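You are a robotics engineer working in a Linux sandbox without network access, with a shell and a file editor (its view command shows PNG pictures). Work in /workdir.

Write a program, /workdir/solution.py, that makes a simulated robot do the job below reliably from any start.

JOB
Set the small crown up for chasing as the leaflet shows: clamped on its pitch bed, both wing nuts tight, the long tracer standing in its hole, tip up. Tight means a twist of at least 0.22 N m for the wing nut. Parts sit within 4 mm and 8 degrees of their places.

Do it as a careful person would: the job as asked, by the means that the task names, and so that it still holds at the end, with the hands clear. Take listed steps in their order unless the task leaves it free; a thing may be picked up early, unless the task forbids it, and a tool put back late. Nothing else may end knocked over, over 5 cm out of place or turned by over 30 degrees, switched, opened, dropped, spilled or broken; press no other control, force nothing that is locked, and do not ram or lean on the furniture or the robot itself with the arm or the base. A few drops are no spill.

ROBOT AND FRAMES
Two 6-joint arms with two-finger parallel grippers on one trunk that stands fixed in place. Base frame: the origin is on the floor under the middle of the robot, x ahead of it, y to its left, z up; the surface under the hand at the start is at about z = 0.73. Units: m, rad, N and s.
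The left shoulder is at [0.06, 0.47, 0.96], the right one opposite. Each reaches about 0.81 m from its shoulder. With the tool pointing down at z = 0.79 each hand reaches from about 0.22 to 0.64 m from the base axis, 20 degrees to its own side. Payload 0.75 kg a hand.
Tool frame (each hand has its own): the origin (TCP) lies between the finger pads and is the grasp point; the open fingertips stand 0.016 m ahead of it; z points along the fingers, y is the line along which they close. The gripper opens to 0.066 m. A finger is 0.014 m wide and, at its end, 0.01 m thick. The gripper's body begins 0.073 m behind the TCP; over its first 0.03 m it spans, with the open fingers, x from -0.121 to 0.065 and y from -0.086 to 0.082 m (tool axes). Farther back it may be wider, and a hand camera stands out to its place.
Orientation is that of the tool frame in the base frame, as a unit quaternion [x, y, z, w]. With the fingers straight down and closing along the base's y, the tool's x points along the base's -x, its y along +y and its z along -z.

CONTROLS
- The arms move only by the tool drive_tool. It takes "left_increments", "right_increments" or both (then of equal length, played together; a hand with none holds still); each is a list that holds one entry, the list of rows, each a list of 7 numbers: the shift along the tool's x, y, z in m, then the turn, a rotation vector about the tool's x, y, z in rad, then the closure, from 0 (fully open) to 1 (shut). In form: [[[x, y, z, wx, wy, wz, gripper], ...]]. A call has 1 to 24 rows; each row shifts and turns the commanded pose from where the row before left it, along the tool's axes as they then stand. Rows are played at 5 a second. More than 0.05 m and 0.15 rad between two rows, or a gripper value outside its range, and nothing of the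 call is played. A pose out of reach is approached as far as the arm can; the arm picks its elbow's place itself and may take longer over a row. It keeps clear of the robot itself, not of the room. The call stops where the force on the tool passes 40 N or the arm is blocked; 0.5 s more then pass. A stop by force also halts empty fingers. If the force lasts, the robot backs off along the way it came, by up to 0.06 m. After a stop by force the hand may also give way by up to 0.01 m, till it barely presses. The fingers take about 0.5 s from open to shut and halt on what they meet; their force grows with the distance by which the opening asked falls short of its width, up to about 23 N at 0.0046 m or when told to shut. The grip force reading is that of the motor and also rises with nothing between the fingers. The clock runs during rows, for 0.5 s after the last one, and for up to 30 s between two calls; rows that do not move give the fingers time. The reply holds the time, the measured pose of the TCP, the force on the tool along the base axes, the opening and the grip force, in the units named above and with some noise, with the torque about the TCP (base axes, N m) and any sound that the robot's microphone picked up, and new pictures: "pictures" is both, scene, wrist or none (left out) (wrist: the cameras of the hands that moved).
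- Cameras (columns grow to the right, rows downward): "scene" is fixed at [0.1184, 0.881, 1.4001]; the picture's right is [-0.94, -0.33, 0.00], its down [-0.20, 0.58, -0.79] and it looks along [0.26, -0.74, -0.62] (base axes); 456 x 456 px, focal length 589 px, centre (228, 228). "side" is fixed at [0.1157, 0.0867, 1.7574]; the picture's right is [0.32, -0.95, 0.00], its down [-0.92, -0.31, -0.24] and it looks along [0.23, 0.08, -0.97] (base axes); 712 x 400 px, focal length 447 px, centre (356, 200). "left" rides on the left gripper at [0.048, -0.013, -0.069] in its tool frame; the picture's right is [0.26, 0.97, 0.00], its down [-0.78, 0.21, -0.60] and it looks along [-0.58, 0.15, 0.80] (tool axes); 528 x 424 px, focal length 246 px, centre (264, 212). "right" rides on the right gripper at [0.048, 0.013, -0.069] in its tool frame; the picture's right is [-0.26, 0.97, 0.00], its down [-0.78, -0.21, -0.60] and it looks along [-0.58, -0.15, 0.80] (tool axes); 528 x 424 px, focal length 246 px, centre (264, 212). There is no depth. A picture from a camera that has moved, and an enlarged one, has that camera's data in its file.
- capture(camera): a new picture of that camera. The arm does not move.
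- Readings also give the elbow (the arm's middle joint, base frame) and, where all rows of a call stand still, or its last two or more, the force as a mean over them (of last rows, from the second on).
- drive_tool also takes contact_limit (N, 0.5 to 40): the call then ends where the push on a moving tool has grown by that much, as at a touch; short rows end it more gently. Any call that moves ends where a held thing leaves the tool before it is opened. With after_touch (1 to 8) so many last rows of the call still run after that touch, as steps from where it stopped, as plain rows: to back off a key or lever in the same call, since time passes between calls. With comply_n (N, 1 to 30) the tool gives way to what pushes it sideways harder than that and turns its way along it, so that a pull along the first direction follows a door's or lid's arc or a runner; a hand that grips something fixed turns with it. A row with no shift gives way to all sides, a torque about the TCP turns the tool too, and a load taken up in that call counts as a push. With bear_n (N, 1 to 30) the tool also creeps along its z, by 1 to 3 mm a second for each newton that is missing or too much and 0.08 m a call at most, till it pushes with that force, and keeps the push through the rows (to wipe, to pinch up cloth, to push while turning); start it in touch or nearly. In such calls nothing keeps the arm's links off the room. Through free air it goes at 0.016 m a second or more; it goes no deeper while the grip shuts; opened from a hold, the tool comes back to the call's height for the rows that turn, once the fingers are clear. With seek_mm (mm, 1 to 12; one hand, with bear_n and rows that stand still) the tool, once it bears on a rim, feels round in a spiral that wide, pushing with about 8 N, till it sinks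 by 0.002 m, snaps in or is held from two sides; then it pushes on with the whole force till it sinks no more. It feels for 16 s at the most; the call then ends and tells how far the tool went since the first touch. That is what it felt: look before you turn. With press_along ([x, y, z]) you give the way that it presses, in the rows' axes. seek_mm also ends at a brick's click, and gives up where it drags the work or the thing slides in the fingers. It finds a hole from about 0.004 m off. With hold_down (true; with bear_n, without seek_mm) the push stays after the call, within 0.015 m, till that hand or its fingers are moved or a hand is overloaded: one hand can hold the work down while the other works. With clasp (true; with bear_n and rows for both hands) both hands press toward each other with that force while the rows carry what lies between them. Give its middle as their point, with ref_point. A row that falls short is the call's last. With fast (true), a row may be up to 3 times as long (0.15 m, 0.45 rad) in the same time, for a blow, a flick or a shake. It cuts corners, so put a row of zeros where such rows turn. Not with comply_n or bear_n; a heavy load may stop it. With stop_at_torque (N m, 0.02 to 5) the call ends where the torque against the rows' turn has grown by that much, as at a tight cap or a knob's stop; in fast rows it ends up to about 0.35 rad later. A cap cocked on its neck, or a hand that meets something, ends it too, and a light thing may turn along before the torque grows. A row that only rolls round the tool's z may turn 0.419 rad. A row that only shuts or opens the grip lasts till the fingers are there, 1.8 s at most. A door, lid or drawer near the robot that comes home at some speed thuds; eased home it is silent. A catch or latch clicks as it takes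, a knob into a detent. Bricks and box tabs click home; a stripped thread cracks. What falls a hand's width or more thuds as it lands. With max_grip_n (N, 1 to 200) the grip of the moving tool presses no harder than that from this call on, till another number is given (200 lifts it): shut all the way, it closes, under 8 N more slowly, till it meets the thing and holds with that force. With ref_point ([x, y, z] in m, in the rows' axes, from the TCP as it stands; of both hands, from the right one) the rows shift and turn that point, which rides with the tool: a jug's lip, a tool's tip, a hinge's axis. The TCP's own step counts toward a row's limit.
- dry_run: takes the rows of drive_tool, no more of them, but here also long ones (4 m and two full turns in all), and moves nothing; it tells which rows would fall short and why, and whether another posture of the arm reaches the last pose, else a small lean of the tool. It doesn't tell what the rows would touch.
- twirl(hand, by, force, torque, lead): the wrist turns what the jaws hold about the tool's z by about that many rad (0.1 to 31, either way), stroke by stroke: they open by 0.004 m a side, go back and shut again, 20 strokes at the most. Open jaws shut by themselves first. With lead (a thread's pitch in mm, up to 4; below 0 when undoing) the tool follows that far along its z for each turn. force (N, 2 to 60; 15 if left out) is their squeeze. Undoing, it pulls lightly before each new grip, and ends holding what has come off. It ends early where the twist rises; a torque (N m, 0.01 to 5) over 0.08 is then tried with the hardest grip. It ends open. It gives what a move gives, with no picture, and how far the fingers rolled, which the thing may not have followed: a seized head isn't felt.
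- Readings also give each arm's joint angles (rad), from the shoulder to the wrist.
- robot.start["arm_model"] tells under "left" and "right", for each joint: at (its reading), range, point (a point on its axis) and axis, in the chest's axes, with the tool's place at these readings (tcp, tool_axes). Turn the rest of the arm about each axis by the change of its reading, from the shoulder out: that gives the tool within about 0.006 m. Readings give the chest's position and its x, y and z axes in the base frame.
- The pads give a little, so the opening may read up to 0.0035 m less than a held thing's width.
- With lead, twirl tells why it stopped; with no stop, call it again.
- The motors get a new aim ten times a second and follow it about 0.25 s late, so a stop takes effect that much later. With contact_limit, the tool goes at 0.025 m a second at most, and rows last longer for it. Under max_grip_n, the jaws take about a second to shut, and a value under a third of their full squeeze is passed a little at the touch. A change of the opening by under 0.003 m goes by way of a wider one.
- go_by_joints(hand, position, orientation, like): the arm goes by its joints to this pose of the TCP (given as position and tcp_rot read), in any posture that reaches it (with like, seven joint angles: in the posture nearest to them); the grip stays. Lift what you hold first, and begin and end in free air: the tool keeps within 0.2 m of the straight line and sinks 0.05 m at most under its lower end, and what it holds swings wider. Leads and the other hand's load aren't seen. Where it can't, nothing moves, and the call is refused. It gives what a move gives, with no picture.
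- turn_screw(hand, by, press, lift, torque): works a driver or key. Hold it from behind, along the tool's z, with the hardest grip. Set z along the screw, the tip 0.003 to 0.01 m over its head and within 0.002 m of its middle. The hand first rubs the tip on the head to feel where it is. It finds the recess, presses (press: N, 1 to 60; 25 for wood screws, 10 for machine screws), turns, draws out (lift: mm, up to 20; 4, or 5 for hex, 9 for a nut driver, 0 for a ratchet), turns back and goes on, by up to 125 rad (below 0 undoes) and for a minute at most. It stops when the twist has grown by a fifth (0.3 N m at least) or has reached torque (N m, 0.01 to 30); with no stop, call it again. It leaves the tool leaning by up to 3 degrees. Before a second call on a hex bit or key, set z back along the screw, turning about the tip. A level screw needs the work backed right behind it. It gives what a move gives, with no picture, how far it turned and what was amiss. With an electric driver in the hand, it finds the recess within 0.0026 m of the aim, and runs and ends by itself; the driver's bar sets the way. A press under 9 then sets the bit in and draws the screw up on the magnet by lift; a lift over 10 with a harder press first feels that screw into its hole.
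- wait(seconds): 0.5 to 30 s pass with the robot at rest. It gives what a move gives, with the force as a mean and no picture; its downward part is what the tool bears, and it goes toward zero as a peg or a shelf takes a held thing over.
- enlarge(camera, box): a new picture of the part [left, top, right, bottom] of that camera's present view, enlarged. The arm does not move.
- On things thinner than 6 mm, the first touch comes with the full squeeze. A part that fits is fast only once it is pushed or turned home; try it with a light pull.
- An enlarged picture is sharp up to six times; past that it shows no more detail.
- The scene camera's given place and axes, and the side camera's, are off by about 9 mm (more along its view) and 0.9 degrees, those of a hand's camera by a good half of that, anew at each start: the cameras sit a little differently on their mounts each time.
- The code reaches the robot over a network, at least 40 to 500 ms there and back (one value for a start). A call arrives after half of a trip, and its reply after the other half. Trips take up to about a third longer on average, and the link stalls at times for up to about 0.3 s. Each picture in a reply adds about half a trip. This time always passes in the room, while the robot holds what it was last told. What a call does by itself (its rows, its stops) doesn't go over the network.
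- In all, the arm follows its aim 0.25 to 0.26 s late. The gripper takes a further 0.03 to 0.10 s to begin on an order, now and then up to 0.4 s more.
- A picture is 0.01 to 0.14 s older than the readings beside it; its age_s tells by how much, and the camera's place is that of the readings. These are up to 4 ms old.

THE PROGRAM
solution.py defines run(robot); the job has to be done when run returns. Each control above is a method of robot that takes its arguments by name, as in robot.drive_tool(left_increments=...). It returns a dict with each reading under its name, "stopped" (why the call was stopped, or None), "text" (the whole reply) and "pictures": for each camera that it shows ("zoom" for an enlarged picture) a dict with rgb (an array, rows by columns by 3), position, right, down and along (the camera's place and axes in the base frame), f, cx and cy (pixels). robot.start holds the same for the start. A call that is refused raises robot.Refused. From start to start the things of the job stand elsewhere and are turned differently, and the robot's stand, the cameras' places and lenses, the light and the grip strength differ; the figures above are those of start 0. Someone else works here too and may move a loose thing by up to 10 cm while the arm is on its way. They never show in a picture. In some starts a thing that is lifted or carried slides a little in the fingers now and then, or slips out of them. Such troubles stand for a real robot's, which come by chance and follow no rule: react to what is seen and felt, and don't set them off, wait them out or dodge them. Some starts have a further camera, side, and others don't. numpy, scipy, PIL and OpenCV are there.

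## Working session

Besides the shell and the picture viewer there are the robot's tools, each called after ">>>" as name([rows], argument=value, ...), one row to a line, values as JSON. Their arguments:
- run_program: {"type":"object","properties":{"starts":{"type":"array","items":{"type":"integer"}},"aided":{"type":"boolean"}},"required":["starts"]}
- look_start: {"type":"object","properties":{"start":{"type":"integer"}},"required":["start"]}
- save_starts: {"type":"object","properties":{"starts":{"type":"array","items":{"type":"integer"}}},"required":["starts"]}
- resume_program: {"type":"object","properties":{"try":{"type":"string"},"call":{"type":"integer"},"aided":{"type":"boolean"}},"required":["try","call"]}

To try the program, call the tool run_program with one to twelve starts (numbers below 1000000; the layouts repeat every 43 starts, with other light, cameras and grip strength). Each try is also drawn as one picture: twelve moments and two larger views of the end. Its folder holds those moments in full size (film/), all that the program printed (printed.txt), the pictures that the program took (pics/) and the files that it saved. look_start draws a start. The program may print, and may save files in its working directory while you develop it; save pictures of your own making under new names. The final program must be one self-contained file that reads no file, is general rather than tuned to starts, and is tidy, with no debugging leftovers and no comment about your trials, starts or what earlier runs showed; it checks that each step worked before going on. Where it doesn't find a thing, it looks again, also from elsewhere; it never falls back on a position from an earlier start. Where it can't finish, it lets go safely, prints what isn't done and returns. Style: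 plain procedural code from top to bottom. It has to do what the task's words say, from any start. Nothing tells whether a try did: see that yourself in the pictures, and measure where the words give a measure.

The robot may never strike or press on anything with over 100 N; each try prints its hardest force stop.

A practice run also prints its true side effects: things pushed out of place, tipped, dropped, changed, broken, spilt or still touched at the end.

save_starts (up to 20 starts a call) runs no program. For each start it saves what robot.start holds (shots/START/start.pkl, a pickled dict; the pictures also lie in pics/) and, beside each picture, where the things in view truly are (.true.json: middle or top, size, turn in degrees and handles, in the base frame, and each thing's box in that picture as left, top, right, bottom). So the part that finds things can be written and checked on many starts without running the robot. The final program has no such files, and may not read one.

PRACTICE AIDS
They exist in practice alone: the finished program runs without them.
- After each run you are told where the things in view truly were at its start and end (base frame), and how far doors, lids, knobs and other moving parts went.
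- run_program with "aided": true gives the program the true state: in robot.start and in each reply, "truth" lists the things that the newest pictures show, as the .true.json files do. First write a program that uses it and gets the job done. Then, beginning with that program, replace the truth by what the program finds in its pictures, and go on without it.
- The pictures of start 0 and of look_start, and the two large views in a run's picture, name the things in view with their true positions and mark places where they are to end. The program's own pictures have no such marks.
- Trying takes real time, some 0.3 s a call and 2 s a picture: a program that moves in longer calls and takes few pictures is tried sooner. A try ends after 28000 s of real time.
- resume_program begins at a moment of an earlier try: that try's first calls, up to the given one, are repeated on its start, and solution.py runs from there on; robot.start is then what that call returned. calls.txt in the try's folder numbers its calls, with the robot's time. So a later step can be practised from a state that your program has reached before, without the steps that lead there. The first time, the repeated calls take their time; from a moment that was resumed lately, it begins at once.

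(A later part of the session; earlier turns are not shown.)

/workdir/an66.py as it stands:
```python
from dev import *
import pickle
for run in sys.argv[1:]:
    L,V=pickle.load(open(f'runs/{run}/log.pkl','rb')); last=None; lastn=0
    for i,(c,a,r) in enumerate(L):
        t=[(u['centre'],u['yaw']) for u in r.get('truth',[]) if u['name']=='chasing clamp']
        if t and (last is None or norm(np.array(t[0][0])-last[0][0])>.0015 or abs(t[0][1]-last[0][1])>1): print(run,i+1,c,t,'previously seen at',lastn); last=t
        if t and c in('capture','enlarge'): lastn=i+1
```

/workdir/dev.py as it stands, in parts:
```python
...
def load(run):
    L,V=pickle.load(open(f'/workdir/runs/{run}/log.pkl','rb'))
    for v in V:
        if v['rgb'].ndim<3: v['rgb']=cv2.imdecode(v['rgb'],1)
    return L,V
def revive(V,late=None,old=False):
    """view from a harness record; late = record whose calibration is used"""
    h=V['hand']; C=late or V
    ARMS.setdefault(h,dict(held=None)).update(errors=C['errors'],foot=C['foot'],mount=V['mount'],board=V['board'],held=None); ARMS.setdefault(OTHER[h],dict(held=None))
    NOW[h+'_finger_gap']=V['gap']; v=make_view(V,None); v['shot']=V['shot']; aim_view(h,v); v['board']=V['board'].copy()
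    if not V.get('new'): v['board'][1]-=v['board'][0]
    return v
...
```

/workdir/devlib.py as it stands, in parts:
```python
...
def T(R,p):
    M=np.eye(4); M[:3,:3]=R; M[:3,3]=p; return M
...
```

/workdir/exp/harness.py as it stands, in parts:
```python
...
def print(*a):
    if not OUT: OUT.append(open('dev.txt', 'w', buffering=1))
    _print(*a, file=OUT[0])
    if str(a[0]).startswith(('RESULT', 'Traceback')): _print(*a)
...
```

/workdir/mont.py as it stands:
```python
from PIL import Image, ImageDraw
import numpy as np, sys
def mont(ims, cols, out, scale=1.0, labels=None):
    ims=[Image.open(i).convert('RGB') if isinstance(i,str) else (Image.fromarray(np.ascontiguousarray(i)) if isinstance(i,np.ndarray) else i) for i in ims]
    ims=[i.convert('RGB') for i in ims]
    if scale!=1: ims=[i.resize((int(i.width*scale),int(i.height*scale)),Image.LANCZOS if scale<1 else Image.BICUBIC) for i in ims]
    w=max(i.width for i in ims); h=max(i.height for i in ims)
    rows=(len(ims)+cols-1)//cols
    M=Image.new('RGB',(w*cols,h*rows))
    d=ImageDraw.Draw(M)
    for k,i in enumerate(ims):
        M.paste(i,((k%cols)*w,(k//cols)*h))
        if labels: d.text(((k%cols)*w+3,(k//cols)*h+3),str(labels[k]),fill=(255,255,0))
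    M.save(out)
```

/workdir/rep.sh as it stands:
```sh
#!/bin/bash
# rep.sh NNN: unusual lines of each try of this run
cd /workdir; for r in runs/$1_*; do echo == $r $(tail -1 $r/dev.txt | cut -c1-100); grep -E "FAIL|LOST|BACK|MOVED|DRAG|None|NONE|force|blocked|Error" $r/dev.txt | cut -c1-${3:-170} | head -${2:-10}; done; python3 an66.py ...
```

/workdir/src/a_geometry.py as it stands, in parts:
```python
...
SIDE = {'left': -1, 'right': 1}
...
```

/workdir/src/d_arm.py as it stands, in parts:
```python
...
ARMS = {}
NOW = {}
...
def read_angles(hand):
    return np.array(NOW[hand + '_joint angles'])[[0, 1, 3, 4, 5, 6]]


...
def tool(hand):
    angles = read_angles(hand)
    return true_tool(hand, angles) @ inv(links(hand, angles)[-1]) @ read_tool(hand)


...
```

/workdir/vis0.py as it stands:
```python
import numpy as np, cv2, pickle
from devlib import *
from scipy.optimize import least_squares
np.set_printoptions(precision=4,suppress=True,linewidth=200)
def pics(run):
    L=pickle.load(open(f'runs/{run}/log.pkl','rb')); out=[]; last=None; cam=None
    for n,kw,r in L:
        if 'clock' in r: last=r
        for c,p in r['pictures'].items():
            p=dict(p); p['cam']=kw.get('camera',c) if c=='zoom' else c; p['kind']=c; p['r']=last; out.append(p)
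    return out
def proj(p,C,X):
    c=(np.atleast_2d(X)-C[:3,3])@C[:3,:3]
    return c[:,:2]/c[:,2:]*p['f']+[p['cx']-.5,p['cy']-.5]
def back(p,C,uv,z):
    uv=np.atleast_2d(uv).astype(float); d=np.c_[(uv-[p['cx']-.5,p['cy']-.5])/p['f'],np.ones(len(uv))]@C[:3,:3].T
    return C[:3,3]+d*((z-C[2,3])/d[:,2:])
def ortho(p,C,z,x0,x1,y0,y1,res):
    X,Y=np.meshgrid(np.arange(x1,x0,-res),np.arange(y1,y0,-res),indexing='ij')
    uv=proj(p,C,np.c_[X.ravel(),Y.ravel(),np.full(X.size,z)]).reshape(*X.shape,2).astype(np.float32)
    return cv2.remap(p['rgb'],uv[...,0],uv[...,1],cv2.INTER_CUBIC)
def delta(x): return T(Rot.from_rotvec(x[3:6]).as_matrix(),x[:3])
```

>>> run_program(starts=[165,142,143,144,145,146,147,148,149,150,151,152], aided=true)

```text
start 165: the program ran to its end; ended at 1247 s after 753 calls; force stops 0; side effects: none; picture: runs/055_start165/film.png
truly, at the start (base frame, m): pitch bed middle [0.453, 0.276, 0.76], turned 61.0 degrees; small pitch-filled crown middle [0.327, 0.247, 0.78], turned 0.0 degrees; clamp bar middle [0.469, -0.178, 0.758], turned 79.0 degrees; long tracer middle [0.5, -0.283, 0.764], turned -90.0 degrees; wing nut middle [0.493, -0.367, 0.756], turned -112.0 degrees; wing nut middle [0.502, 0.019, 0.756], turned 156.0 degrees; chasing clamp middle [0.367, 0.002, 0.807], turned -90.0 degrees; grey work board middle [0.402, 0.002, 0.747], turned -90.0 degrees; leaflet middle [0.724, 0.003, 0.863], turned -89.0 degrees
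truly, at the end (base frame, m): pitch bed middle [0.367, 0.026, 0.784], turned -90.0 degrees; small pitch-filled crown middle [0.367, 0.02, 0.815], turned -1.0 degrees; clamp bar middle [0.367, 0.048, 0.852], turned -90.0 degrees; long tracer middle [0.367, -0.083, 0.803], turned -89.0 degrees; wing nut middle [0.299, 0.048, 0.871], turned 102.0 degrees; wing nut middle [0.435, 0.048, 0.871], turned 140.0 degrees; blue name plate middle [0.367, 0.505, 0.766], turned -90.0 degrees; red name plate middle [0.415, 0.505, 0.766], turned -90.0 degrees; yellow name plate middle [0.463, 0.505, 0.766], turned -90.0 degrees; plate block middle [0.415, 0.505, 0.74], turned -90.0 degrees; divider middle [0.615, 0.478, 0.768], turned -90.0 degrees; blue checked cloth middle [0.454, 0.681, 0.747]; divider middle [0.615, 0.522, 0.768], turned -90.0 degrees; slotted block middle [0.615, 0.5, 0.74], turned -90.0 degrees
RESULT OK calls 753 t 1247.0

start 142: the program ran to its end; ended at 1089 s after 767 calls; force stops 0; side effects: none; picture: runs/055_start142/film.png
truly, at the start (base frame, m): pitch bed middle [0.461, 0.224, 0.76], turned -99.0 degrees; small pitch-filled crown middle [0.377, 0.247, 0.78], turned 0.0 degrees; clamp bar middle [0.553, -0.138, 0.752], turned -7.0 degrees; long tracer middle [0.55, -0.283, 0.764], turned -90.0 degrees; wing nut middle [0.376, -0.147, 0.756], turned 9.0 degrees; wing nut middle [0.609, -0.147, 0.756], turned 89.0 degrees; chasing clamp middle [0.417, 0.002, 0.807], turned -90.0 degrees; grey work board middle [0.452, 0.002, 0.747], turned -90.0 degrees
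truly, at the end (base frame, m): pitch bed middle [0.416, 0.028, 0.784], turned -90.0 degrees; small pitch-filled crown middle [0.416, 0.022, 0.815], turned -1.0 degrees; clamp bar middle [0.417, 0.049, 0.852], turned -90.0 degrees; long tracer middle [0.417, -0.082, 0.803], turned -90.0 degrees; wing nut middle [0.485, 0.048, 0.871], turned 142.0 degrees; wing nut middle [0.349, 0.048, 0.871], turned 85.0 degrees; blue name plate middle [0.417, 0.505, 0.766], turned -90.0 degrees; red name plate middle [0.465, 0.505, 0.766], turned -90.0 degrees; yellow name plate middle [0.513, 0.505, 0.766], turned -90.0 degrees; plate block middle [0.465, 0.505, 0.74], turned -90.0 degrees; blue checked cloth middle [0.504, 0.681, 0.747]; divider middle [0.665, 0.478, 0.768], turned -90.0 degrees
RESULT OK calls 767 t 1089.3

start 143: the program ran to its end; ended at 1012 s after 699 calls; force stops 0; side effects: none; picture: runs/055_start143/film.png
truly, at the start (base frame, m): pitch bed middle [0.533, 0.158, 0.76], turned -95.0 degrees; small pitch-filled crown middle [0.327, 0.447, 0.78], turned 0.0 degrees; clamp bar middle [0.41, -0.026, 0.756], turned -94.0 degrees; long tracer middle [0.5, -0.083, 0.764], turned -90.0 degrees; wing nut middle [0.294, -0.052, 0.756], turned -105.0 degrees; wing nut middle [0.323, -0.179, 0.741], turned 26.0 degrees; chasing clamp middle [0.367, 0.202, 0.807], turned -90.0 degrees; grey work board middle [0.402, 0.202, 0.747], turned -90.0 degrees; leaflet middle [0.721, 0.132, 0.863], turned -93.0 degrees
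truly, at the end (base frame, m): pitch bed middle [0.368, 0.228, 0.784], turned -90.0 degrees; small pitch-filled crown middle [0.368, 0.222, 0.815], turned 0.0 degrees; clamp bar middle [0.368, 0.249, 0.852], turned -90.0 degrees; long tracer middle [0.367, 0.118, 0.803], turned 90.0 degrees; wing nut middle [0.435, 0.248, 0.871], turned 157.0 degrees; wing nut middle [0.299, 0.248, 0.871], turned 152.0 degrees; chasing clamp middle [0.367, 0.202, 0.807], turned -90.0 degrees; grey work board middle [0.402, 0.202, 0.747], turned -90.0 degrees; blue name plate middle [0.367, 0.705, 0.766], turned -90.0 degrees; red name plate middle [0.415, 0.705, 0.766], turned -90.0 degrees; yellow name plate middle [0.463, 0.705, 0.766], turned -90.0 degrees; plate block middle [0.415, 0.705, 0.74], turned -90.0 degrees
RESULT OK calls 699 t 1011.5

start 144: the program ran to its end; ended at 1239 s after 730 calls; force stops 0; side effects: none; picture: runs/055_start144/film.png
truly, at the start (base frame, m): pitch bed middle [0.462, 0.15, 0.76], turned -86.0 degrees; small pitch-filled crown middle [0.377, 0.197, 0.78], turned 0.0 degrees; clamp bar middle [0.554, -0.156, 0.752], turned -168.0 degrees; long tracer middle [0.55, -0.333, 0.764], turned -90.0 degrees; wing nut middle [0.394, -0.292, 0.756], turned 132.0 degrees; wing nut middle [0.46, -0.302, 0.756], turned 16.0 degrees; chasing clamp middle [0.417, -0.048, 0.807], turned -90.0 degrees; grey work board middle [0.452, -0.048, 0.747], turned -90.0 degrees; blue name plate middle [0.417, 0.455, 0.766], turned -90.0 degrees; red name plate middle [0.465, 0.455, 0.766], turned -90.0 degrees
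truly, at the end (base frame, m): pitch bed middle [0.417, -0.024, 0.784], turned -91.0 degrees; small pitch-filled crown middle [0.417, -0.03, 0.815], turned -1.0 degrees; clamp bar middle [0.417, -0.002, 0.852], turned 90.0 degrees; long tracer middle [0.417, -0.133, 0.803], turned -89.0 degrees; wing nut middle [0.349, -0.002, 0.871], turned -21.0 degrees; wing nut middle [0.485, -0.002, 0.871], turned -70.0 degrees; blue name plate middle [0.417, 0.455, 0.766], turned -90.0 degrees; red name plate middle [0.465, 0.455, 0.766], turned -90.0 degrees; yellow name plate middle [0.513, 0.455, 0.766], turned -90.0 degrees; plate block middle [0.465, 0.455, 0.74], turned -90.0 degrees; blue checked cloth middle [0.504, 0.631, 0.747]; divider middle [0.665, 0.428, 0.768], turned -90.0 degrees
RESULT OK calls 730 t 1238.9

start 145: the program ran to its end; ended at 1177 s after 764 calls; force stops 0; side effects: none; picture: runs/055_start145/film.png
truly, at the start (base frame, m): pitch bed middle [0.632, 0.382, 0.76], turned 123.0 degrees; small pitch-filled crown middle [0.427, 0.347, 0.78], turned 0.0 degrees; clamp bar middle [0.487, -0.088, 0.761], turned -90.0 degrees; long tracer middle [0.6, -0.183, 0.764], turned -90.0 degrees; wing nut middle [0.484, -0.198, 0.756], turned -110.0 degrees; wing nut middle [0.556, -0.253, 0.756], turned -90.0 degrees; chasing clamp middle [0.467, 0.102, 0.807], turned -90.0 degrees; grey work board middle [0.502, 0.102, 0.747], turned -90.0 degrees
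truly, at the end (base frame, m): pitch bed middle [0.467, 0.126, 0.784], turned -90.0 degrees; small pitch-filled crown middle [0.466, 0.123, 0.815], turned 0.0 degrees; clamp bar middle [0.467, 0.148, 0.852], turned -90.0 degrees; long tracer middle [0.467, 0.017, 0.803], turned -89.0 degrees; wing nut middle [0.535, 0.148, 0.871], turned -179.0 degrees; wing nut middle [0.399, 0.148, 0.871], turned -20.0 degrees; blue name plate middle [0.467, 0.605, 0.766], turned -90.0 degrees; red name plate middle [0.515, 0.605, 0.766], turned -90.0 degrees; plate block middle [0.515, 0.605, 0.74], turned -90.0 degrees; yellow name plate middle [0.563, 0.605, 0.766], turned -90.0 degrees
RESULT OK calls 764 t 1176.9

start 146: the program ran to its end; ended at 1179 s after 756 calls; force stops 0; side effects: none; picture: runs/055_start146/film.png
truly, at the start (base frame, m): pitch bed middle [0.536, 0.261, 0.76], turned 130.0 degrees; small pitch-filled crown middle [0.327, 0.247, 0.78], turned 0.0 degrees; clamp bar middle [0.477, -0.355, 0.752], turned -89.0 degrees; long tracer middle [0.5, -0.283, 0.764], turned -90.0 degrees; wing nut middle [0.552, -0.107, 0.756], turned 130.0 degrees; wing nut middle [0.312, -0.223, 0.756], turned -131.0 degrees; chasing clamp middle [0.367, 0.002, 0.807], turned -90.0 degrees; grey work board middle [0.402, 0.002, 0.747], turned -90.0 degrees
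truly, at the end (base frame, m): pitch bed middle [0.365, 0.024, 0.784], turned -91.0 degrees; small pitch-filled crown middle [0.365, 0.018, 0.815], turned 0.0 degrees; clamp bar middle [0.366, 0.045, 0.852], turned 89.0 degrees; long tracer middle [0.364, -0.086, 0.803], turned -91.0 degrees; wing nut middle [0.434, 0.044, 0.871], turned 83.0 degrees; wing nut middle [0.298, 0.045, 0.871], turned 9.0 degrees; blue name plate middle [0.367, 0.505, 0.766], turned -90.0 degrees; red name plate middle [0.415, 0.505, 0.766], turned -90.0 degrees; yellow name plate middle [0.463, 0.505, 0.766], turned -90.0 degrees; plate block middle [0.415, 0.505, 0.74], turned -90.0 degrees; divider middle [0.615, 0.478, 0.768], turned -90.0 degrees; blue checked cloth middle [0.453, 0.681, 0.747]; divider middle [0.615, 0.522, 0.768], turned -90.0 degrees; slotted block middle [0.615, 0.5, 0.74], turned -90.0 degrees
RESULT OK calls 756 t 1178.5

start 147: the program ran to its end; ended at 1121 s after 766 calls; force stops 0; side effects: none; picture: runs/055_start147/film.png
truly, at the start (base frame, m): pitch bed middle [0.513, 0.147, 0.76], turned 97.0 degrees; small pitch-filled crown middle [0.377, 0.197, 0.78], turned 0.0 degrees; clamp bar middle [0.521, -0.257, 0.752], turned 125.0 degrees; long tracer middle [0.55, -0.333, 0.764], turned -90.0 degrees; wing nut middle [0.364, -0.295, 0.756], turned 152.0 degrees; wing nut middle [0.386, -0.447, 0.738], turned -3.0 degrees; chasing clamp middle [0.417, -0.048, 0.807], turned -90.0 degrees; grey work board middle [0.452, -0.048, 0.747], turned -90.0 degrees
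truly, at the end (base frame, m): pitch bed middle [0.418, -0.023, 0.784], turned -90.0 degrees; small pitch-filled crown middle [0.417, -0.028, 0.815], turned -1.0 degrees; clamp bar middle [0.418, -0.001, 0.852], turned -90.0 degrees; long tracer middle [0.417, -0.133, 0.803], turned -90.0 degrees; wing nut middle [0.485, -0.002, 0.871], turned -142.0 degrees; wing nut middle [0.349, -0.002, 0.871], turned -21.0 degrees; blue name plate middle [0.417, 0.455, 0.766], turned -90.0 degrees; red name plate middle [0.465, 0.455, 0.766], turned -90.0 degrees; yellow name plate middle [0.513, 0.455, 0.766], turned -90.0 degrees; plate block middle [0.465, 0.455, 0.74], turned -90.0 degrees; blue checked cloth middle [0.503, 0.631, 0.747]; divider middle [0.665, 0.428, 0.768], turned -90.0 degrees
RESULT OK calls 766 t 1121.3

start 148: the program ran to its end; ended at 1200 s after 823 calls; force stops 0; side effects: none; picture: runs/055_start148/film.png
truly, at the start (base frame, m): pitch bed middle [0.522, 0.246, 0.76], turned 41.0 degrees; small pitch-filled crown middle [0.327, 0.247, 0.78], turned 0.0 degrees; clamp bar middle [0.367, -0.263, 0.756], turned 141.0 degrees; long tracer middle [0.5, -0.283, 0.764], turned -90.0 degrees; wing nut middle [0.506, -0.159, 0.756], turned 81.0 degrees; wing nut middle [0.373, -0.387, 0.738], turned 35.0 degrees; chasing clamp middle [0.367, 0.002, 0.807], turned -90.0 degrees; grey work board middle [0.402, 0.002, 0.747], turned -90.0 degrees
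truly, at the end (base frame, m): pitch bed middle [0.368, 0.027, 0.784], turned -90.0 degrees; small pitch-filled crown middle [0.368, 0.023, 0.815], turned -1.0 degrees; clamp bar middle [0.368, 0.049, 0.852], turned 90.0 degrees; long tracer middle [0.367, -0.083, 0.803], turned -90.0 degrees; wing nut middle [0.435, 0.048, 0.871], turned 86.0 degrees; wing nut middle [0.299, 0.048, 0.871], turned -19.0 degrees; blue name plate middle [0.367, 0.505, 0.766], turned -90.0 degrees; red name plate middle [0.415, 0.505, 0.766], turned -90.0 degrees; yellow name plate middle [0.463, 0.505, 0.766], turned -90.0 degrees; plate block middle [0.415, 0.505, 0.74], turned -90.0 degrees; divider middle [0.615, 0.478, 0.768], turned -90.0 degrees; blue checked cloth middle [0.453, 0.681, 0.747]; divider middle [0.615, 0.522, 0.768], turned -90.0 degrees; slotted block middle [0.615, 0.5, 0.74], turned -90.0 degrees
RESULT OK calls 823 t 1200.3

start 149: the program ran to its end; ended at 1351 s after 749 calls; force stops 0; side effects: none; picture: runs/055_start149/film.png
truly, at the start (base frame, m): pitch bed middle [0.581, 0.412, 0.76], turned 108.0 degrees; small pitch-filled crown middle [0.427, 0.347, 0.78], turned 0.0 degrees; clamp bar middle [0.456, -0.248, 0.752], turned 93.0 degrees; long tracer middle [0.6, -0.183, 0.764], turned -90.0 degrees; wing nut middle [0.609, -0.222, 0.756], turned -1.0 degrees; wing nut middle [0.357, -0.123, 0.756], turned 169.0 degrees; chasing clamp middle [0.467, 0.102, 0.807], turned -90.0 degrees; grey work board middle [0.502, 0.102, 0.747], turned -90.0 degrees
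truly, at the end (base frame, m): pitch bed middle [0.468, 0.126, 0.784], turned -90.0 degrees; small pitch-filled crown middle [0.467, 0.121, 0.815], turned -1.0 degrees; clamp bar middle [0.467, 0.148, 0.852], turned -91.0 degrees; long tracer middle [0.467, 0.017, 0.803], turned -89.0 degrees; wing nut middle [0.399, 0.148, 0.871], turned -21.0 degrees; wing nut middle [0.535, 0.148, 0.871], turned 155.0 degrees; blue name plate middle [0.467, 0.605, 0.766], turned -90.0 degrees; red name plate middle [0.515, 0.605, 0.766], turned -90.0 degrees; plate block middle [0.515, 0.605, 0.74], turned -90.0 degrees; yellow name plate middle [0.563, 0.605, 0.766], turned -90.0 degrees
RESULT OK calls 749 t 1350.9

start 150: the program ran to its end; ended at 1444 s after 873 calls; force stops 0; side effects: none; picture: runs/055_start150/film.png
truly, at the start (base frame, m): pitch bed middle [0.427, 0.264, 0.76], turned 111.0 degrees; small pitch-filled crown middle [0.327, 0.247, 0.78], turned 0.0 degrees; clamp bar middle [0.407, -0.232, 0.752], turned -87.0 degrees; long tracer middle [0.5, -0.283, 0.764], turned -90.0 degrees; wing nut middle [0.529, -0.117, 0.756], turned -113.0 degrees; wing nut middle [0.491, -0.064, 0.756], turned 172.0 degrees; chasing clamp middle [0.367, 0.002, 0.807], turned -90.0 degrees; grey work board middle [0.402, 0.002, 0.747], turned -90.0 degrees; blue name plate middle [0.367, 0.505, 0.766], turned -90.0 degrees; red name plate middle [0.415, 0.505, 0.766], turned -90.0 degrees
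truly, at the end (base frame, m): pitch bed middle [0.368, 0.027, 0.784], turned -89.0 degrees; small pitch-filled crown middle [0.367, 0.022, 0.815], turned 0.0 degrees; clamp bar middle [0.368, 0.048, 0.852], turned -90.0 degrees; long tracer middle [0.368, -0.083, 0.803], turned -90.0 degrees; wing nut middle [0.3, 0.048, 0.871], turned -24.0 degrees; wing nut middle [0.436, 0.048, 0.871], turned -147.0 degrees; blue name plate middle [0.367, 0.505, 0.766], turned -90.0 degrees; plate block middle [0.415, 0.505, 0.74], turned -90.0 degrees; divider middle [0.615, 0.478, 0.768], turned -90.0 degrees; blue checked cloth middle [0.454, 0.681, 0.747]; divider middle [0.615, 0.522, 0.768], turned -90.0 degrees; slotted block middle [0.615, 0.5, 0.74], turned -90.0 degrees
RESULT ['tracer in its hole'] calls 873 t 1443.8

start 151: the program ran to its end; ended at 1179 s after 773 calls; force stops 0; side effects: none; picture: runs/055_start151/film.png
truly, at the start (base frame, m): pitch bed middle [0.553, 0.235, 0.76], turned 90.0 degrees; small pitch-filled crown middle [0.377, 0.297, 0.78], turned 0.0 degrees; clamp bar middle [0.376, -0.29, 0.752], turned 91.0 degrees; long tracer middle [0.55, -0.233, 0.764], turned -90.0 degrees; wing nut middle [0.41, -0.101, 0.756], turned -165.0 degrees; wing nut middle [0.544, -0.28, 0.756], turned -50.0 degrees; chasing clamp middle [0.417, 0.052, 0.807], turned -90.0 degrees; grey work board middle [0.452, 0.052, 0.747], turned -90.0 degrees
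truly, at the end (base frame, m): pitch bed middle [0.418, 0.076, 0.784], turned -90.0 degrees; small pitch-filled crown middle [0.417, 0.071, 0.815], turned 0.0 degrees; clamp bar middle [0.417, 0.097, 0.852], turned -90.0 degrees; long tracer middle [0.417, -0.033, 0.803], turned -89.0 degrees; wing nut middle [0.485, 0.098, 0.871], turned -177.0 degrees; wing nut middle [0.349, 0.098, 0.871], turned -110.0 degrees; blue name plate middle [0.417, 0.555, 0.766], turned -90.0 degrees; red name plate middle [0.465, 0.555, 0.766], turned -90.0 degrees; yellow name plate middle [0.513, 0.555, 0.766], turned -90.0 degrees; plate block middle [0.465, 0.555, 0.74], turned -90.0 degrees
RESULT OK calls 773 t 1178.9

start 152: the program ran to its end; ended at 1129 s after 702 calls; force stops 0; side effects: none; picture: runs/055_start152/film.png
truly, at the start (base frame, m): pitch bed middle [0.447, 0.125, 0.76], turned -38.0 degrees; small pitch-filled crown middle [0.327, 0.147, 0.78], turned 0.0 degrees; clamp bar middle [0.362, -0.449, 0.752], turned -97.0 degrees; long tracer middle [0.5, -0.383, 0.764], turned -90.0 degrees; wing nut middle [0.382, -0.245, 0.756], turned 176.0 degrees; wing nut middle [0.582, -0.383, 0.756], turned -101.0 degrees; chasing clamp middle [0.367, -0.098, 0.807], turned -90.0 degrees; grey work board middle [0.402, -0.098, 0.747], turned -90.0 degrees; leaflet middle [0.717, -0.139, 0.863], turned -89.0 degrees; blue name plate middle [0.367, 0.405, 0.766], turned -90.0 degrees
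truly, at the end (base frame, m): pitch bed middle [0.367, -0.073, 0.784], turned -90.0 degrees; small pitch-filled crown middle [0.366, -0.079, 0.815], turned -1.0 degrees; clamp bar middle [0.367, -0.052, 0.852], turned 90.0 degrees; long tracer middle [0.367, -0.184, 0.803], turned -90.0 degrees; wing nut middle [0.435, -0.052, 0.871], turned 151.0 degrees; wing nut middle [0.299, -0.052, 0.871], turned -24.0 degrees; blue name plate middle [0.367, 0.405, 0.766], turned -90.0 degrees; red name plate middle [0.415, 0.405, 0.766], turned -90.0 degrees; yellow name plate middle [0.463, 0.405, 0.766], turned -90.0 degrees; plate block middle [0.415, 0.405, 0.74], turned -90.0 degrees; blue checked cloth middle [0.454, 0.581, 0.747]; divider middle [0.615, 0.422, 0.768], turned -90.0 degrees; divider middle [0.615, 0.378, 0.768], turned -90.0 degrees; slotted block middle [0.615, 0.4, 0.74], turned -90.0 degrees; chasing clamp middle [0.367, -0.098, 0.807], turned -90.0 degrees
RESULT OK calls 702 t 1129.3
```

```bash
cd /workdir; ./rep.sh 055 8 150; echo; awk '/TIGHTEN/{n++} n>=3' runs/055_start150/dev.txt | cut -c1-170 | head -40
```

```text
== runs/055_start142 RESULT OK calls 767 t 1089.3
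#145  put_down BACK
== runs/055_start143 RESULT OK calls 699 t 1011.5
== runs/055_start144 RESULT OK calls 730 t 1238.9
#49  study crown s0.36 NONE [263. -88.  26.] T[-40 245  35] y0.0 t90
#51  study crown s0.31 NONE [266. -88.  26.] T[-40 245  35] y0.0 t90
#53  study crown s0.33 NONE [269. -79.  26.] T[-40 245  35] y0.0 t90
#63  study nut s0.71 NONE [  38. -253.   11.] T[ -23 -244   11] y132.0 t0
#175  confirm bar FAIL s0.01 moved [-0.8  7.   0.2] [0.3 0.1 0.7] T[161 -30   7] y-168.0 t0
#175  TAKE FAILED bar 0.044
== runs/055_start145 RESULT OK calls 764 t 1176.9
#46  study bed s0.47 NONE [164. 281.  15.] T[165 280  15] y123.0 t0
== runs/055_start146 RESULT OK calls 756 t 1178.5
#49  study crown s0.34 NONE [ 251. -100.   26.] T[-40 245  35] y0.0 t90
#51  study crown s0.38 NONE [260. -85.  26.] T[-40 245  35] y0.0 t90
#53  study crown s0.34 NONE [257. -94.  26.] T[-40 245  35] y0.0 t90
#229  check_clamp MOVED [-2.5 -3.6 -0. ] [-0.  -0.  -0.7] [([0.365, -0.002, 0.807], -91.0)]
#229  put_down BACK
#252  confirm nut FAIL s0.01 moved [ 2.8  8.  -0.1] [-0.  -0.  -1.4] T[180  -7  11] y177.0 t0
#252  TAKE FAILED nut 0.0562
== runs/055_start147 RESULT OK calls 766 t 1121.3
== runs/055_start148 RESULT OK calls 823 t 1200.3
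#52  study bar s0.48 NONE [  14. -247.    7.] T[   0 -265   11] y141.0 t11
#67  confirm bed FAIL s0.12 moved [ 6.6 -0.1 -0.1] [-0.   0.1 -0.3] T[ 94 258  15] y40.0 t0
#67  TAKE FAILED bed 0.0661
#70  study bed s0.34 NONE [ 41. 263.  15.] T[ 72 264  15] y40.0 t0
== runs/055_start149 RESULT OK calls 749 t 1350.9
#48  study crown s0.25 NONE [239.  26.  26.] T[-40 245  35] y0.0 t90
#50  study crown s0.42 NONE [245.  32.  26.] T[-40 245  35] y0.0 t90
#52  study crown s0.38 NONE [254. -70.  26.] T[-40 245  35] y0.0 t90
#417  confirm nut FAIL s0.01 moved [0.6 9.7 0.3] [-0.1 -0.3  2.2] T[  85 -347   11] y-9.0 t0
#417  TAKE FAILED nut 0.0568
== runs/055_start150 RESULT ['tracer in its hole'] calls 873 t 1443.8
#695  confirm tracer FAIL s0.39 moved [-5.9 -3.6 -0.5] [ 1.1 -2.4 -0. ] T[  1 -85  58] y-90.0 t0
#713  study tracer s0.00 NONE [26.  5.  5.] T[  1 -85  58] y-90.0 t0
#718  study tracer s0.00 NONE [ 251. -220.    5.] T[  1 -85  58] y-90.0 t0
#720  study tracer s0.28 NONE [ 269. -187.    5.] T[  1 -85  58] y-90.0 t0
#724  study tracer s0.54 NONE [ 206. -292.    5.] T[  1 -85  58] y-90.0 t0
#759  study tracer s0.00 NONE [-13.  29.   5.] T[  1 -85  58] y-90.0 t0
#761  study tracer s0.04 NONE [-16. 137.   5.] T[  1 -85  58] y-90.0 t0
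#768  study tracer s0.32 NONE [ 98. -22.   5.] T[  1 -85  58] y-90.0 t0
== runs/055_start151 RESULT OK calls 773 t 1178.9
#65  confirm bed FAIL s0.07 moved [ 3.4 -5.7  0.1] [-0.1  0.  -0.1] T[170 122  15] y93.0 t0
#65  TAKE FAILED bed 0.066
#67  study bed s0.77 NONE [185. 116.  15.] T[177 110  15] y94.0 t0
== runs/055_start152 RESULT OK calls 702 t 1129.3
#181  confirm bar FAIL s0.20 moved [2.  1.6 0.2] [ 0.  -0.1  6.7] T[  62 -342    7] y-97.0 t0
#181  TAKE FAILED bar 0.0439
== runs/055_start165 RESULT OK calls 753 t 1247.0
#49  study crown s0.26 NONE [263. -34.  26.] T[-40 245  35] y0.0 t90
#51  study crown s0.31 NONE [266. -37.  26.] T[-40 245  35] y0.0 t90
#53  study crown s0.32 NONE [266. -31.  26.] T[-40 245  35] y0.0 t90
#74  confirm bed FAIL s0.03 moved [ 0.5 11.4  0.1] [ 0.  -0.   2.2] T[132 189  15] y62.0 t0
#74  TAKE FAILED bed 0.066
#76  study bed s0.77 NONE [131. 203.  15.] T[132 189  15] y62.0 t0
#748   held FAIL s0.34 moved [0. 0. 0.] [0. 0. 0.] gap 0.0089 at [  0.2 -83.8  60.2] [-0.  -0.8  0.4] T[-0.8  1.2  2.4] y-89.0 t1
055_start146 224 drive_tool [([0.365, -0.001, 0.807], -91.0)] previously seen at 198

#619 TIGHTEN other nut True t 900.7
CK tight_other_nut call 619
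#619 plan tracer ('right', 'g22 w9 l1>0', '[ -90.  -180.     4.9] [30. 90.  0.]', False, 11.0) 3.8s
#624  confirm tracer True s0.58 moved [-0.7 -0.4 -0.7] [-0.5 -0.5  0. ] T[ 3.1  0.5 -1.1] y-90.0 t90
#633   lower 8 [-0.5  0.1 -1.1] [ 0.1 -0.2  0.1] F [-4.5, -3.1, 2.7]
#637   held True s0.70 moved [-0.7  0.6 -2.5] [-0.7  1.5  0.7] gap 0.009 at [ 134.3 -284.7   61.8] [-161.5   88.1 -162.3] T[3.5 1.3 1.8] y-90.0 t90
#637  put_down 
#640   held True s0.78 moved [ 0.2 -0.   0.9] [-1.9 -1.9 -0.6] gap 0.009 at [ -90.  -179.4   48.2] [43.  87.3 13.7] T[ 3.1 -0.5 -0.8] y-119.0 t88
#651   lower 10 [ 0.3 -0.5  2.3] [-0.1  0.2  0.2] F [-2.8, -4.6, 6.6]
#653 plan tracer ('right', 'g43 w9 l50>40', '[  0.  -85.   58.3] [0. 0. 0.]', True, 7.7) 5.3s
#657  confirm tracer True s0.77 moved [-3.3 -0.3 -1.3] [-1.   0.  -0.2] T[-0.1  0.6 -1.4] y-120.0 t90
#665   lower 7 [ 1.   0.5 -0.4] [ 0.5 -0.7 -0.3] F [0.4, 0.8, 1.5]
#669   held True s0.58 moved [-1.2  1.1 -1.1] [-1.6 -1.6 -0.1] gap 0.0091 at [ -93.3 -181.    49.4] [-138.7   88.7 -167.4] T[-0.2 -0.1  0.4] y-120.0 t90
#672   sight right True [-0.5  0.1 -0.2 -0.7  0.7  1. ]
#673   held True s0.52 moved [ 0.1 -0.5 -0.5] [0.7 0.2 0.2] gap 0.0091 at [ -1.7 -84.4 103.9] [ 1.2 -0.3 -0.2] T[-1.7 -0.4 -0.9] y-89.0 t2
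#684    wiggle sank 3.8 [-2.3, -3.5, 3.3]
#689   lower 15 [ 0.3 -1.7  4.8] [-0.7 -0.5 -0.8] F [-1.6, -2.3, 3.0]
#691   held True s0.56 moved [-0.   0.2 -0.1] [-0.3 -1.6  0.1] gap 0.0091 at [ -0.3 -86.3  62.1] [-0.8  1.  -1. ] T[-1.2 -1.3 -1.7] y-90.0 t0
#695  confirm tracer FAIL s0.39 moved [-5.9 -3.6 -0.5] [ 1.1 -2.4 -0. ] T[  1 -85  58] y-90.0 t0
#698  check_clamp False [([0.367, 0.002, 0.807], -90.0)]
#713  study tracer s0.00 NONE [26.  5.  5.] T[  1 -85  58] y-90.0 t0
#718  study tracer s0.00 NONE [ 251. -220.    5.] T[  1 -85  58] y-90.0 t0
#720  study tracer s0.28 NONE [ 269. -187.    5.] T[  1 -85  58] y-90.0 t0
#724  study tracer s0.54 NONE [ 206. -292.    5.] T[  1 -85  58] y-90.0 t0
#759  study tracer s0.00 NONE [-13.  29.   5.] T[  1 -85  58] y-90.0 t0
#761  study tracer s0.04 NONE [-16. 137.   5.] T[  1 -85  58] y-90.0 t0
#768  study tracer s0.32 NONE [ 98. -22.   5.] T[  1 -85  58] y-90.0 t0
#771  study tracer s0.21 NONE [98. 65.  5.] T[  1 -85  58] y-90.0 t0
#812  study tracer s0.00 NONE [ 47. -70.   5.] T[  1 -85  58] y-90.0 t0
#814  study tracer s0.26 NONE [101. -64.   5.] T[  1 -85  58] y-90.0 t0
#818  study tracer s0.22 NONE [98. 62.  5.] T[  1 -85  58] y-90.0 t0
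#822  study tracer s0.25 NONE [ 98. -64.   5.] T[  1 -85  58] y-90.0 t0
#869  study tracer s0.30 NONE [98.  2.  5.] T[  1 -85  58] y-90.0 t0
#872 SEAT tracer FAILED t 1440.8
CK tracer call 872
RESULT ['tracer in its hole'] calls 873 t 1443.8
```

```bash
cd /workdir; awk -F'[# ]' '$2>=192 && $2<=250' runs/055_start146/dev.txt | cut -c1-190; echo;  awk -F'[# ]' '$2>=120 && $2<=165' runs/055_start142/dev.txt | cut -c1-190; cat vw.py | head -30
```

```text
#192   sight right False [0. 0. 0. 0. 0. 0.]
#193   held True s0.68 moved [0.1 0.  0.7] [-0.3  0.1 -0. ] gap 0.0394 at [ 68.2  48.3 174.2] [ -0.9  -0.1 150.3] T[0.2 1.2 0.1] y148.0 t2
#195  check_clamp False [([0.367, 0.002, 0.807], -90.0)]
#197   sight right False [0. 0. 0. 0. 0. 0.]
#198   held True s0.68 moved [-0.1 -0.1 -0.2] [-0.1  0.4 -0.1] gap 0.0394 at [ 67.9  45.3 166.9] [  0.5  -0.1 150.3] T[-0.   1.3 -0.1] y148.0 t1
#224   lower 25 [-1.6 -4.7  1.3] [-0.   0.2 -0.2] F [1.7, 2.2, -8.4]
#226   held True s0.68 moved [-1.3  0.5 -0.1] [ 0.3 -3.5  1. ] gap 0.0394 at [ 66.6  42.6 123.3] [ -3.4  -0.2 148.9] T[0.3 1.1 0.3] y148.0 t3
#229  check_clamp MOVED [-2.5 -3.6 -0. ] [-0.  -0.  -0.7] [([0.365, -0.002, 0.807], -91.0)]
#229  put_down BACK
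#232   held True s0.70 moved [-1.3 -0.3  1.2] [-0.  -3.6  0.1] gap 0.0394 at [ 193.6 -100.2   43.6] [ -4.2   0.1 130.8] T[1.2 1.2 2.6] y129.0 t4
#247   lower 14 [-1.4 -0.8  2.3] [-1.1  0.7 -0.2] F [5.1, 5.0, 0.5]
#249 plan nut ('right', 'g15 w40 l21>20', '[ 68.   46.  122.5] [  0.   0. 150.]', True, 4.2) 0.0s

#124   lower 13 [ 0.4 -0.3  1.1] [-0.3  0.1  0.2] F [-2.8, 3.1, 4.3]
#125   held True s0.68 moved [ 0.2 -0.   0.5] [-0.4  1.8 -0.2] gap 0.0574 at [ 0.4 19.7 69.7] [-13.9  88.5  76.5] T[ 1.4 -0.3 -0.3] y-1.0 t90
#128  confirm crown True s0.68 moved [-1.1  0.1 -0.2] [ 1.4 -0.3 -0.1] T[-0.1 -0.1 -0. ] y0.0 t90
#128 SEAT crown left t 255.5
#128 plan bar ('right', 'g18 w24 l20>20', '[  0.  46. 103.] [  0.   0. 180.]', True, 4.5) 0.1s
#132  confirm bar True s0.81 moved [0.  0.4 0.6] [-0.5 -1.4  0.1] T[1.1 1.4 1.6] y-7.0 t0
#139   lower 6 [ 0.4  0.1 -0.5] [ 0.5 -0.   0.1] F [-7.7, -4.7, 3.1]
#143   held True s0.71 moved [-0.9  0.3  0.7] [-2.5 -0.7  0.4] gap 0.0227 at [ 134.8 -137.9   42.8] [ -1.2   0.2 -96.5] T[0.9 2.1 0.2] y-7.0 t0
#145  check_clamp False [([0.417, 0.002, 0.807], -90.0)]
#145  put_down BACK
#148   held True s0.69 moved [0.2 0.1 0.1] [ 0.1  0.  -0.1] gap 0.0227 at [ 139.2 -140.8   48.9] [  1.9  -0.3 -97.3] T[1.1 1.3 0.3] y-7.0 t3
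#159   lower 10 [0.3 0.7 0.6] [ 0.6  0.1 -0.2] F [-2.5, -2.0, 2.1]
#161 plan bar ('right', 'g19 w24 l30>30', '[  0.  46. 103.] [  0.   0. 180.]', True, 4.9) 0.0s
#164  confirm bar True s0.80 moved [ 0.1  0.5 -0.3] [ 0.4  0.8 -0.4] T[1.2 1.9 1.3] y-8.0 t0
"""vw.py run n [n ...]: the views taken at these calls, with the fit drawn (plain view before a zoom too)"""
from dev import *
L,V=load(sys.argv[1]); ims=[];lab=[]
for n in map(int,sys.argv[2:]):
    k=max(i for i,v in enumerate(V) if v['n']<=n); v=V[k]
    for u in ([V[k-1]] if v['f']>300 else [])+[v]:
        w=revive(u); f=v.get('fit')
        w['rgb']=255*(np.clip(w['rgb'],0,255)/255)**.7
        ims.append(cv2.resize(overlay(w,[(KINDS[f[0]]['shape'],f[1])] if f and f[1] is not None else []),(528,424))); lab.append('%d %s'%(u['n'],v.get('tags','')))
mont(ims,4 if len(ims)>6 else 3 if len(ims)!=4 else 2,'pics/m.png',.75 if len(ims)>6 else 1,labels=lab)
```

```bash
cd /workdir; python3 - <<'E'
from dev import *
L,V=load('055_start146')
v=[v for v in V if v['n']==198][-1]; revive(v)
for i in range(197,226):
    c,a,r=L[i]
    if 'right_position' in r:
        NOW.update(r); T=tool('right'); p=T@v['held'][1]
        print(i+1,len(a.get('right_increments',[[]])[0]),(p[:3,3]*1e3).round(1),r['right_force'],np.round(r['right_joint angles'],3)[[0,1,3,4,5,6]], (np.array(a['right_increments'][0][0][:6])*1e3).round(1) if 'right_increments' in a else '')
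E
python3 vw.py 055_start146 192 197 226
```

```text
Traceback (most recent call last):
  File "<stdin>", line 7, in <module>
  File "/workdir/src/d_arm.py", line 81, in tool
    return true_tool(hand, angles) @ inv(links(hand, angles)[-1]) @ read_tool(hand)
                                                                    ~~~~~~~~~^^^^^^
  File "/workdir/src/d_arm.py", line 52, in read_tool
    pose = shift(*(NOW[hand + '_position'] - ARMS[hand]['shoulder']))
                                             ~~~~~~~~~~^^^^^^^^^^^^
KeyError: 'shoulder'
```

View /workdir/pics/m.png

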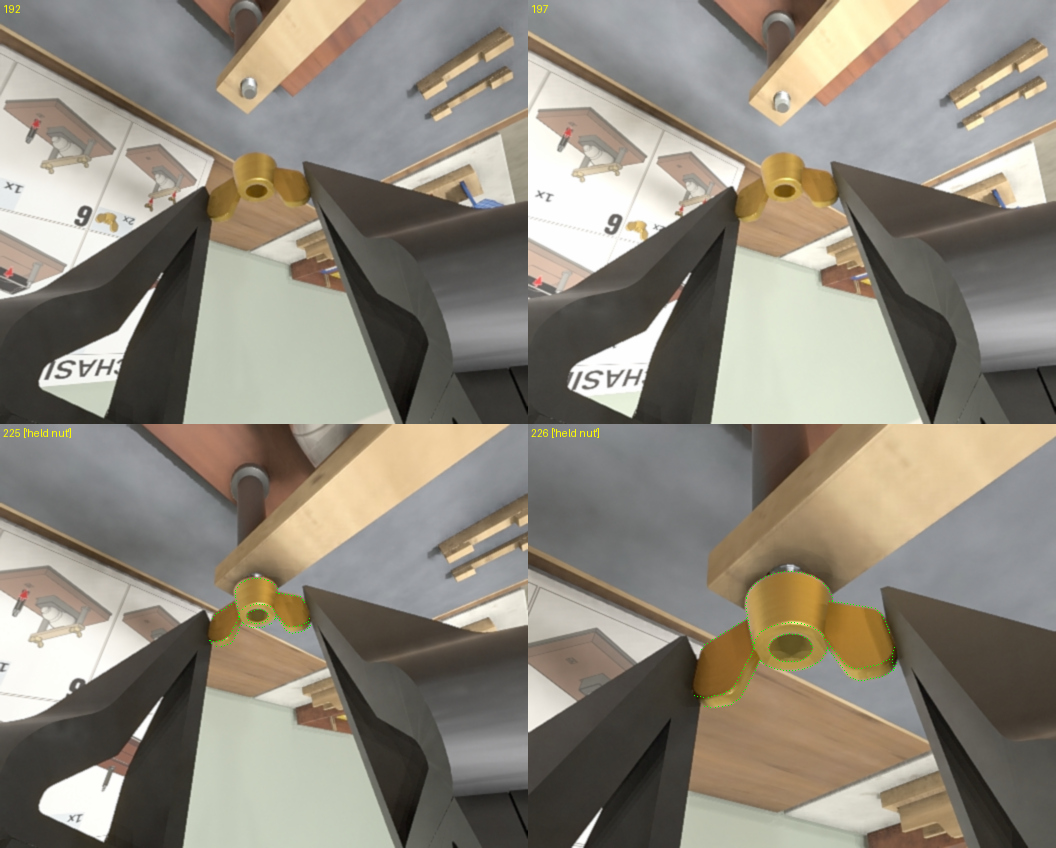

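```bash
cd /workdir; cat > an77.py <<'E'
from dev import *
run,h,a0,a1=sys.argv[1],sys.argv[2],int(sys.argv[3]),int(sys.argv[4])
L,V=load(run)
v=[v for v in V if v['n']<=a0 and v['hand']==h][-1]; revive(v); ARMS[h]['shoulder']=np.array([.06,-.47*SIDE[h],.96])
for i in range(a0,a1):
    c,a,r=L[i]
    if h+'_position' in r:
        NOW.update(r); T=tool(h); p=T@v['held'][1] if v['held'] else T
        rows=a.get(h+'_increments',[[]])[0]
        print(i+1,len(rows),(p[:3,3]*1e3).round(1),r[h+'_force'],read_angles(h).round(3), (np.array(rows[0][:6])*1e3).round(1) if rows else '')
E
python3 an77.py 055_start146 right 198 226
```

```text
199 4 [ 68.8  45.4 140.5] [11.4, 16.3, 0.2] [ 0.951  0.857  0.77  -0.044  1.152 -0.003] [ -3.7  -0.3  -8.4   0.8 -29.2   6.6]
200 1 [ 67.8  46.3 138.1] [11.6, 17.0, -0.2] [ 0.951  0.852  0.791 -0.038  1.131 -0.003] [ 1.1  1.   2.7 -4.2 -0.6 -0.5]
201 1 [ 68.3  46.7 137.6] [9.8, 15.2, -0.7] [ 0.951  0.852  0.794 -0.038  1.126 -0.003] [ 1.3 -0.   2.7  0.6  0.5 -1.5]
202 1 [ 67.5  45.2 136.1] [3.1, 4.5, -2.1] [ 0.951  0.852  0.799 -0.038  1.126 -0.003] [ 1.7  0.1  2.5 -0.1  2.9 -1.6]
203 1 [ 68.7  46.5 133.4] [8.4, 13.2, 0.9] [ 0.951  0.85   0.812 -0.038  1.107 -0.003] [ 0.6  0.2  3.  -0.4 -3.9 -1.6]
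204 1 [ 68.3  45.8 129.6] [9.0, 13.3, 0.3] [ 0.951  0.85   0.826 -0.038  1.094 -0.003] [ 1.8  0.5  2.5 -1.8  3.2 -1.4]
205 1 [ 68.4  46.1 128.7] [3.5, 5.3, -1.7] [ 0.951  0.85   0.829 -0.038  1.089 -0.005] [ 1.2  0.5  2.7 -1.8 -0.3 -1.5]
206 1 [ 68.1  45.6 126.3] [7.8, 12.0, 0.1] [ 0.951  0.85   0.838 -0.038  1.082 -0.009] [ 1.4  0.4  2.6 -1.4  1.1 -0.3]
207 1 [ 68.1  46.4 124.4] [7.6, 10.7, 0.4] [ 0.951  0.848  0.845 -0.037  1.07  -0.009] [ 1.   0.4  2.8 -1.4 -1.3  1.1]
208 1 [ 68.   46.5 123.4] [2.5, 3.1, 1.4] [ 0.951  0.846  0.855 -0.037  1.059 -0.009] [1.4 0.1 2.6 0.  1.2 1.3]
209 1 [ 68.   46.3 123.3] [6.0, 9.5, 2.6] [ 0.951  0.845  0.855 -0.037  1.059 -0.009] [ 1.1 -0.   1.7  0.5  1.7  1. ]
210 1 [ 68.1  46.6 123.3] [6.3, 10.4, 3.2] [ 0.951  0.845  0.857 -0.035  1.058 -0.009] [0.9 0.  1.6 0.1 1.1 1.1]
211 1 [ 68.6  47.4 122.4] [4.7, 7.7, 3.0] [ 0.951  0.845  0.862 -0.035  1.047 -0.009] [1.1 0.  1.5 0.2 2.1 1. ]
212 1 [ 68.6  47.3 122.4] [8.4, 12.9, 3.6] [ 0.951  0.843  0.867 -0.037  1.04  -0.003] [ 1.6 -0.   0.9  0.3  5.9 -0.3]
213 1 [ 68.4  47.2 122.5] [-3.5, -4.4, -3.0] [ 0.951  0.843  0.867 -0.037  1.044 -0.003] [ 1.5  0.   0.9  0.1  5.7 -2.9]
214 1 [ 68.3  47.2 122.6] [-2.9, -3.5, -3.5] [ 0.951  0.843  0.866 -0.037  1.044 -0.003] [ 1.4 -0.1  1.   0.5  4.9 -1.9]
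215 1 [ 68.4  47.1 122.5] [6.5, 9.3, 1.0] [ 0.951  0.843  0.867 -0.037  1.044 -0.003] [ 1.4 -0.1  1.   0.8  4.7 -1.9]
216 1 [ 68.5  47.1 122.5] [10.1, 13.2, 3.0] [ 0.951  0.843  0.867 -0.037  1.044 -0.003] [ 1.3 -0.   1.   0.3  4.6 -1.9]
217 1 [ 68.4  47.  122.6] [-0.6, 0.2, -1.8] [ 0.951  0.843  0.866 -0.035  1.045 -0.01 ] [ 1.3  0.   1.   0.1  4.5 -1.1]
218 1 [ 68.5  47.  122.5] [11.1, 15.0, 3.4] [ 0.951  0.843  0.867 -0.035  1.044 -0.01 ] [1.2 0.  1.1 0.2 4.  2.6]
219 1 [ 68.3  46.8 122.6] [4.6, 4.9, -1.8] [ 0.951  0.84   0.873 -0.037  1.04  -0.007] [ 1.3  0.1  1.1 -0.2  4.3  2.5]
220 1 [ 68.3  46.8 122.6] [7.8, 10.4, 3.3] [ 0.951  0.84   0.873 -0.04   1.04  -0.003] [ 1.1  0.   1.1  0.2  3.4 -0.3]
221 1 [ 68.3  46.7 122.6] [4.5, 7.1, -0.2] [ 0.951  0.84   0.873 -0.04   1.04  -0.003] [ 1.1  0.   1.2  0.   3.1 -1.1]
222 1 [ 68.3  46.7 122.6] [3.6, 6.0, 2.5] [ 0.951  0.84   0.873 -0.04   1.04  -0.003] [ 1.   0.1  1.2 -0.2  2.8 -1.1]
223 1 [ 68.3  46.6 122.6] [11.2, 15.6, 5.7] [ 0.951  0.84   0.873 -0.04   1.04  -0.003] [ 1.   0.1  1.2 -0.2  2.8 -1.1]
224 1 [ 66.3  41.4 122.7] [1.7, 2.2, -8.4] [ 0.949  0.84   0.862 -0.04   1.077 -0.003] [ -6.2  -0.6 -16.    0.    0.    0. ]
```

```bash
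cd /workdir; python3 - <<'E'
import glob,re,collections,numpy as np
S=collections.defaultdict(list)
for f in sorted(glob.glob('runs/04[4-9]*/dev.txt')+glob.glob('runs/05[015]*/dev.txt')):
    L=open(f).read().split('\n')
    for i,l in enumerate(L):
        m=re.search(r' see (\w+) s(\S+)',l)
        if m: S['see'].append((float(m[2]),f[5:18],l[:5]))
        m=re.search(r'confirm (?:other )?(\w+) (\w+) s(\S+)',l)
        if m and 'SEAT' in L[i+1]: S['seated '+m[1]].append((float(m[3]),f[5:18],l[:5]))
        elif m and m[2]=='True': S['conf '+m[1]].append((float(m[3]),f[5:18],l[:5]))
        m=re.search(r'plan (?:other )?(\w+)',l)
        if m: k=m[1]
        m=re.search(r' held (\w+) s(\S+)',l)
        if m and 'gap 0.000' not in l: S['held '+k].append((float(m[2]),f[5:18],l[:5]))
for k,v in sorted(S.items()):
    v.sort(); print(k,len(v),np.percentile([a[0] for a in v],[0,1,5,50]).round(2),v[:2])
E
```

```text
conf bar 120 [0.64 0.68 0.7  0.81] [(0.64, '046_start60/d', '#148 '), (0.68, '051_start139/', '#176 ')]
conf bed 79 [0.65 0.65 0.68 0.77] [(0.65, '048_start115/', '#65  '), (0.65, '055_start149/', '#71  ')]
conf crown 66 [0.39 0.44 0.51 0.57] [(0.39, '051_start139/', '#140 '), (0.47, '048_start115/', '#94  ')]
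conf nut 160 [0.52 0.54 0.58 0.65] [(0.52, '048_start105/', '#448 '), (0.53, '048_start46/d', '#212 ')]
conf tracer 136 [0.43 0.44 0.55 0.69] [(0.43, '046_start46/d', '#882 '), (0.44, '046_start46/d', '#877 ')]
held bar 302 [0.4  0.6  0.65 0.74] [(0.4, '051_start165/', '#166 '), (0.58, '055_start142/', '#177 ')]
held bed 247 [0.36 0.43 0.53 0.72] [(0.36, '048_start95/d', '#133 '), (0.41, '048_start95/d', '#137 ')]
held crown 189 [0.43 0.44 0.45 0.51] [(0.43, '051_start131/', '#111 '), (0.43, '055_start145/', '#129 ')]
held nut 426 [0.51 0.55 0.61 0.68] [(0.51, '046_start46/d', '#255 '), (0.53, '046_start60/d', '#434 ')]
held tracer 354 [0.28 0.32 0.5  0.66] [(0.28, '046_start46/d', '#820 '), (0.29, '046_start46/d', '#817 ')]
seated bar 62 [0.67 0.68 0.71 0.79] [(0.67, '051_start130/', '#202 '), (0.69, '046_start51/d', '#166 ')]
seated bed 60 [0.7  0.71 0.72 0.78] [(0.7, '048_start112/', '#108 '), (0.71, '051_start131/', '#97  ')]
seated crown 60 [0.48 0.48 0.5  0.57] [(0.48, '048_start115/', '#127 '), (0.48, '055_start151/', '#162 ')]
seated nut 115 [0.54 0.55 0.56 0.63] [(0.54, '050_start167/', '#210 '), (0.55, '046_start46/d', '#505 ')]
seated tracer 55 [0.46 0.52 0.59 0.65] [(0.46, '046_start46/d', '#918 '), (0.57, '055_start151/', '#771 ')]
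see 1692 [0.19 0.67 0.7  0.74] [(0.19, '046_start65/d', '#724 '), (0.29, '046_start65/d', '#720 ')]
```

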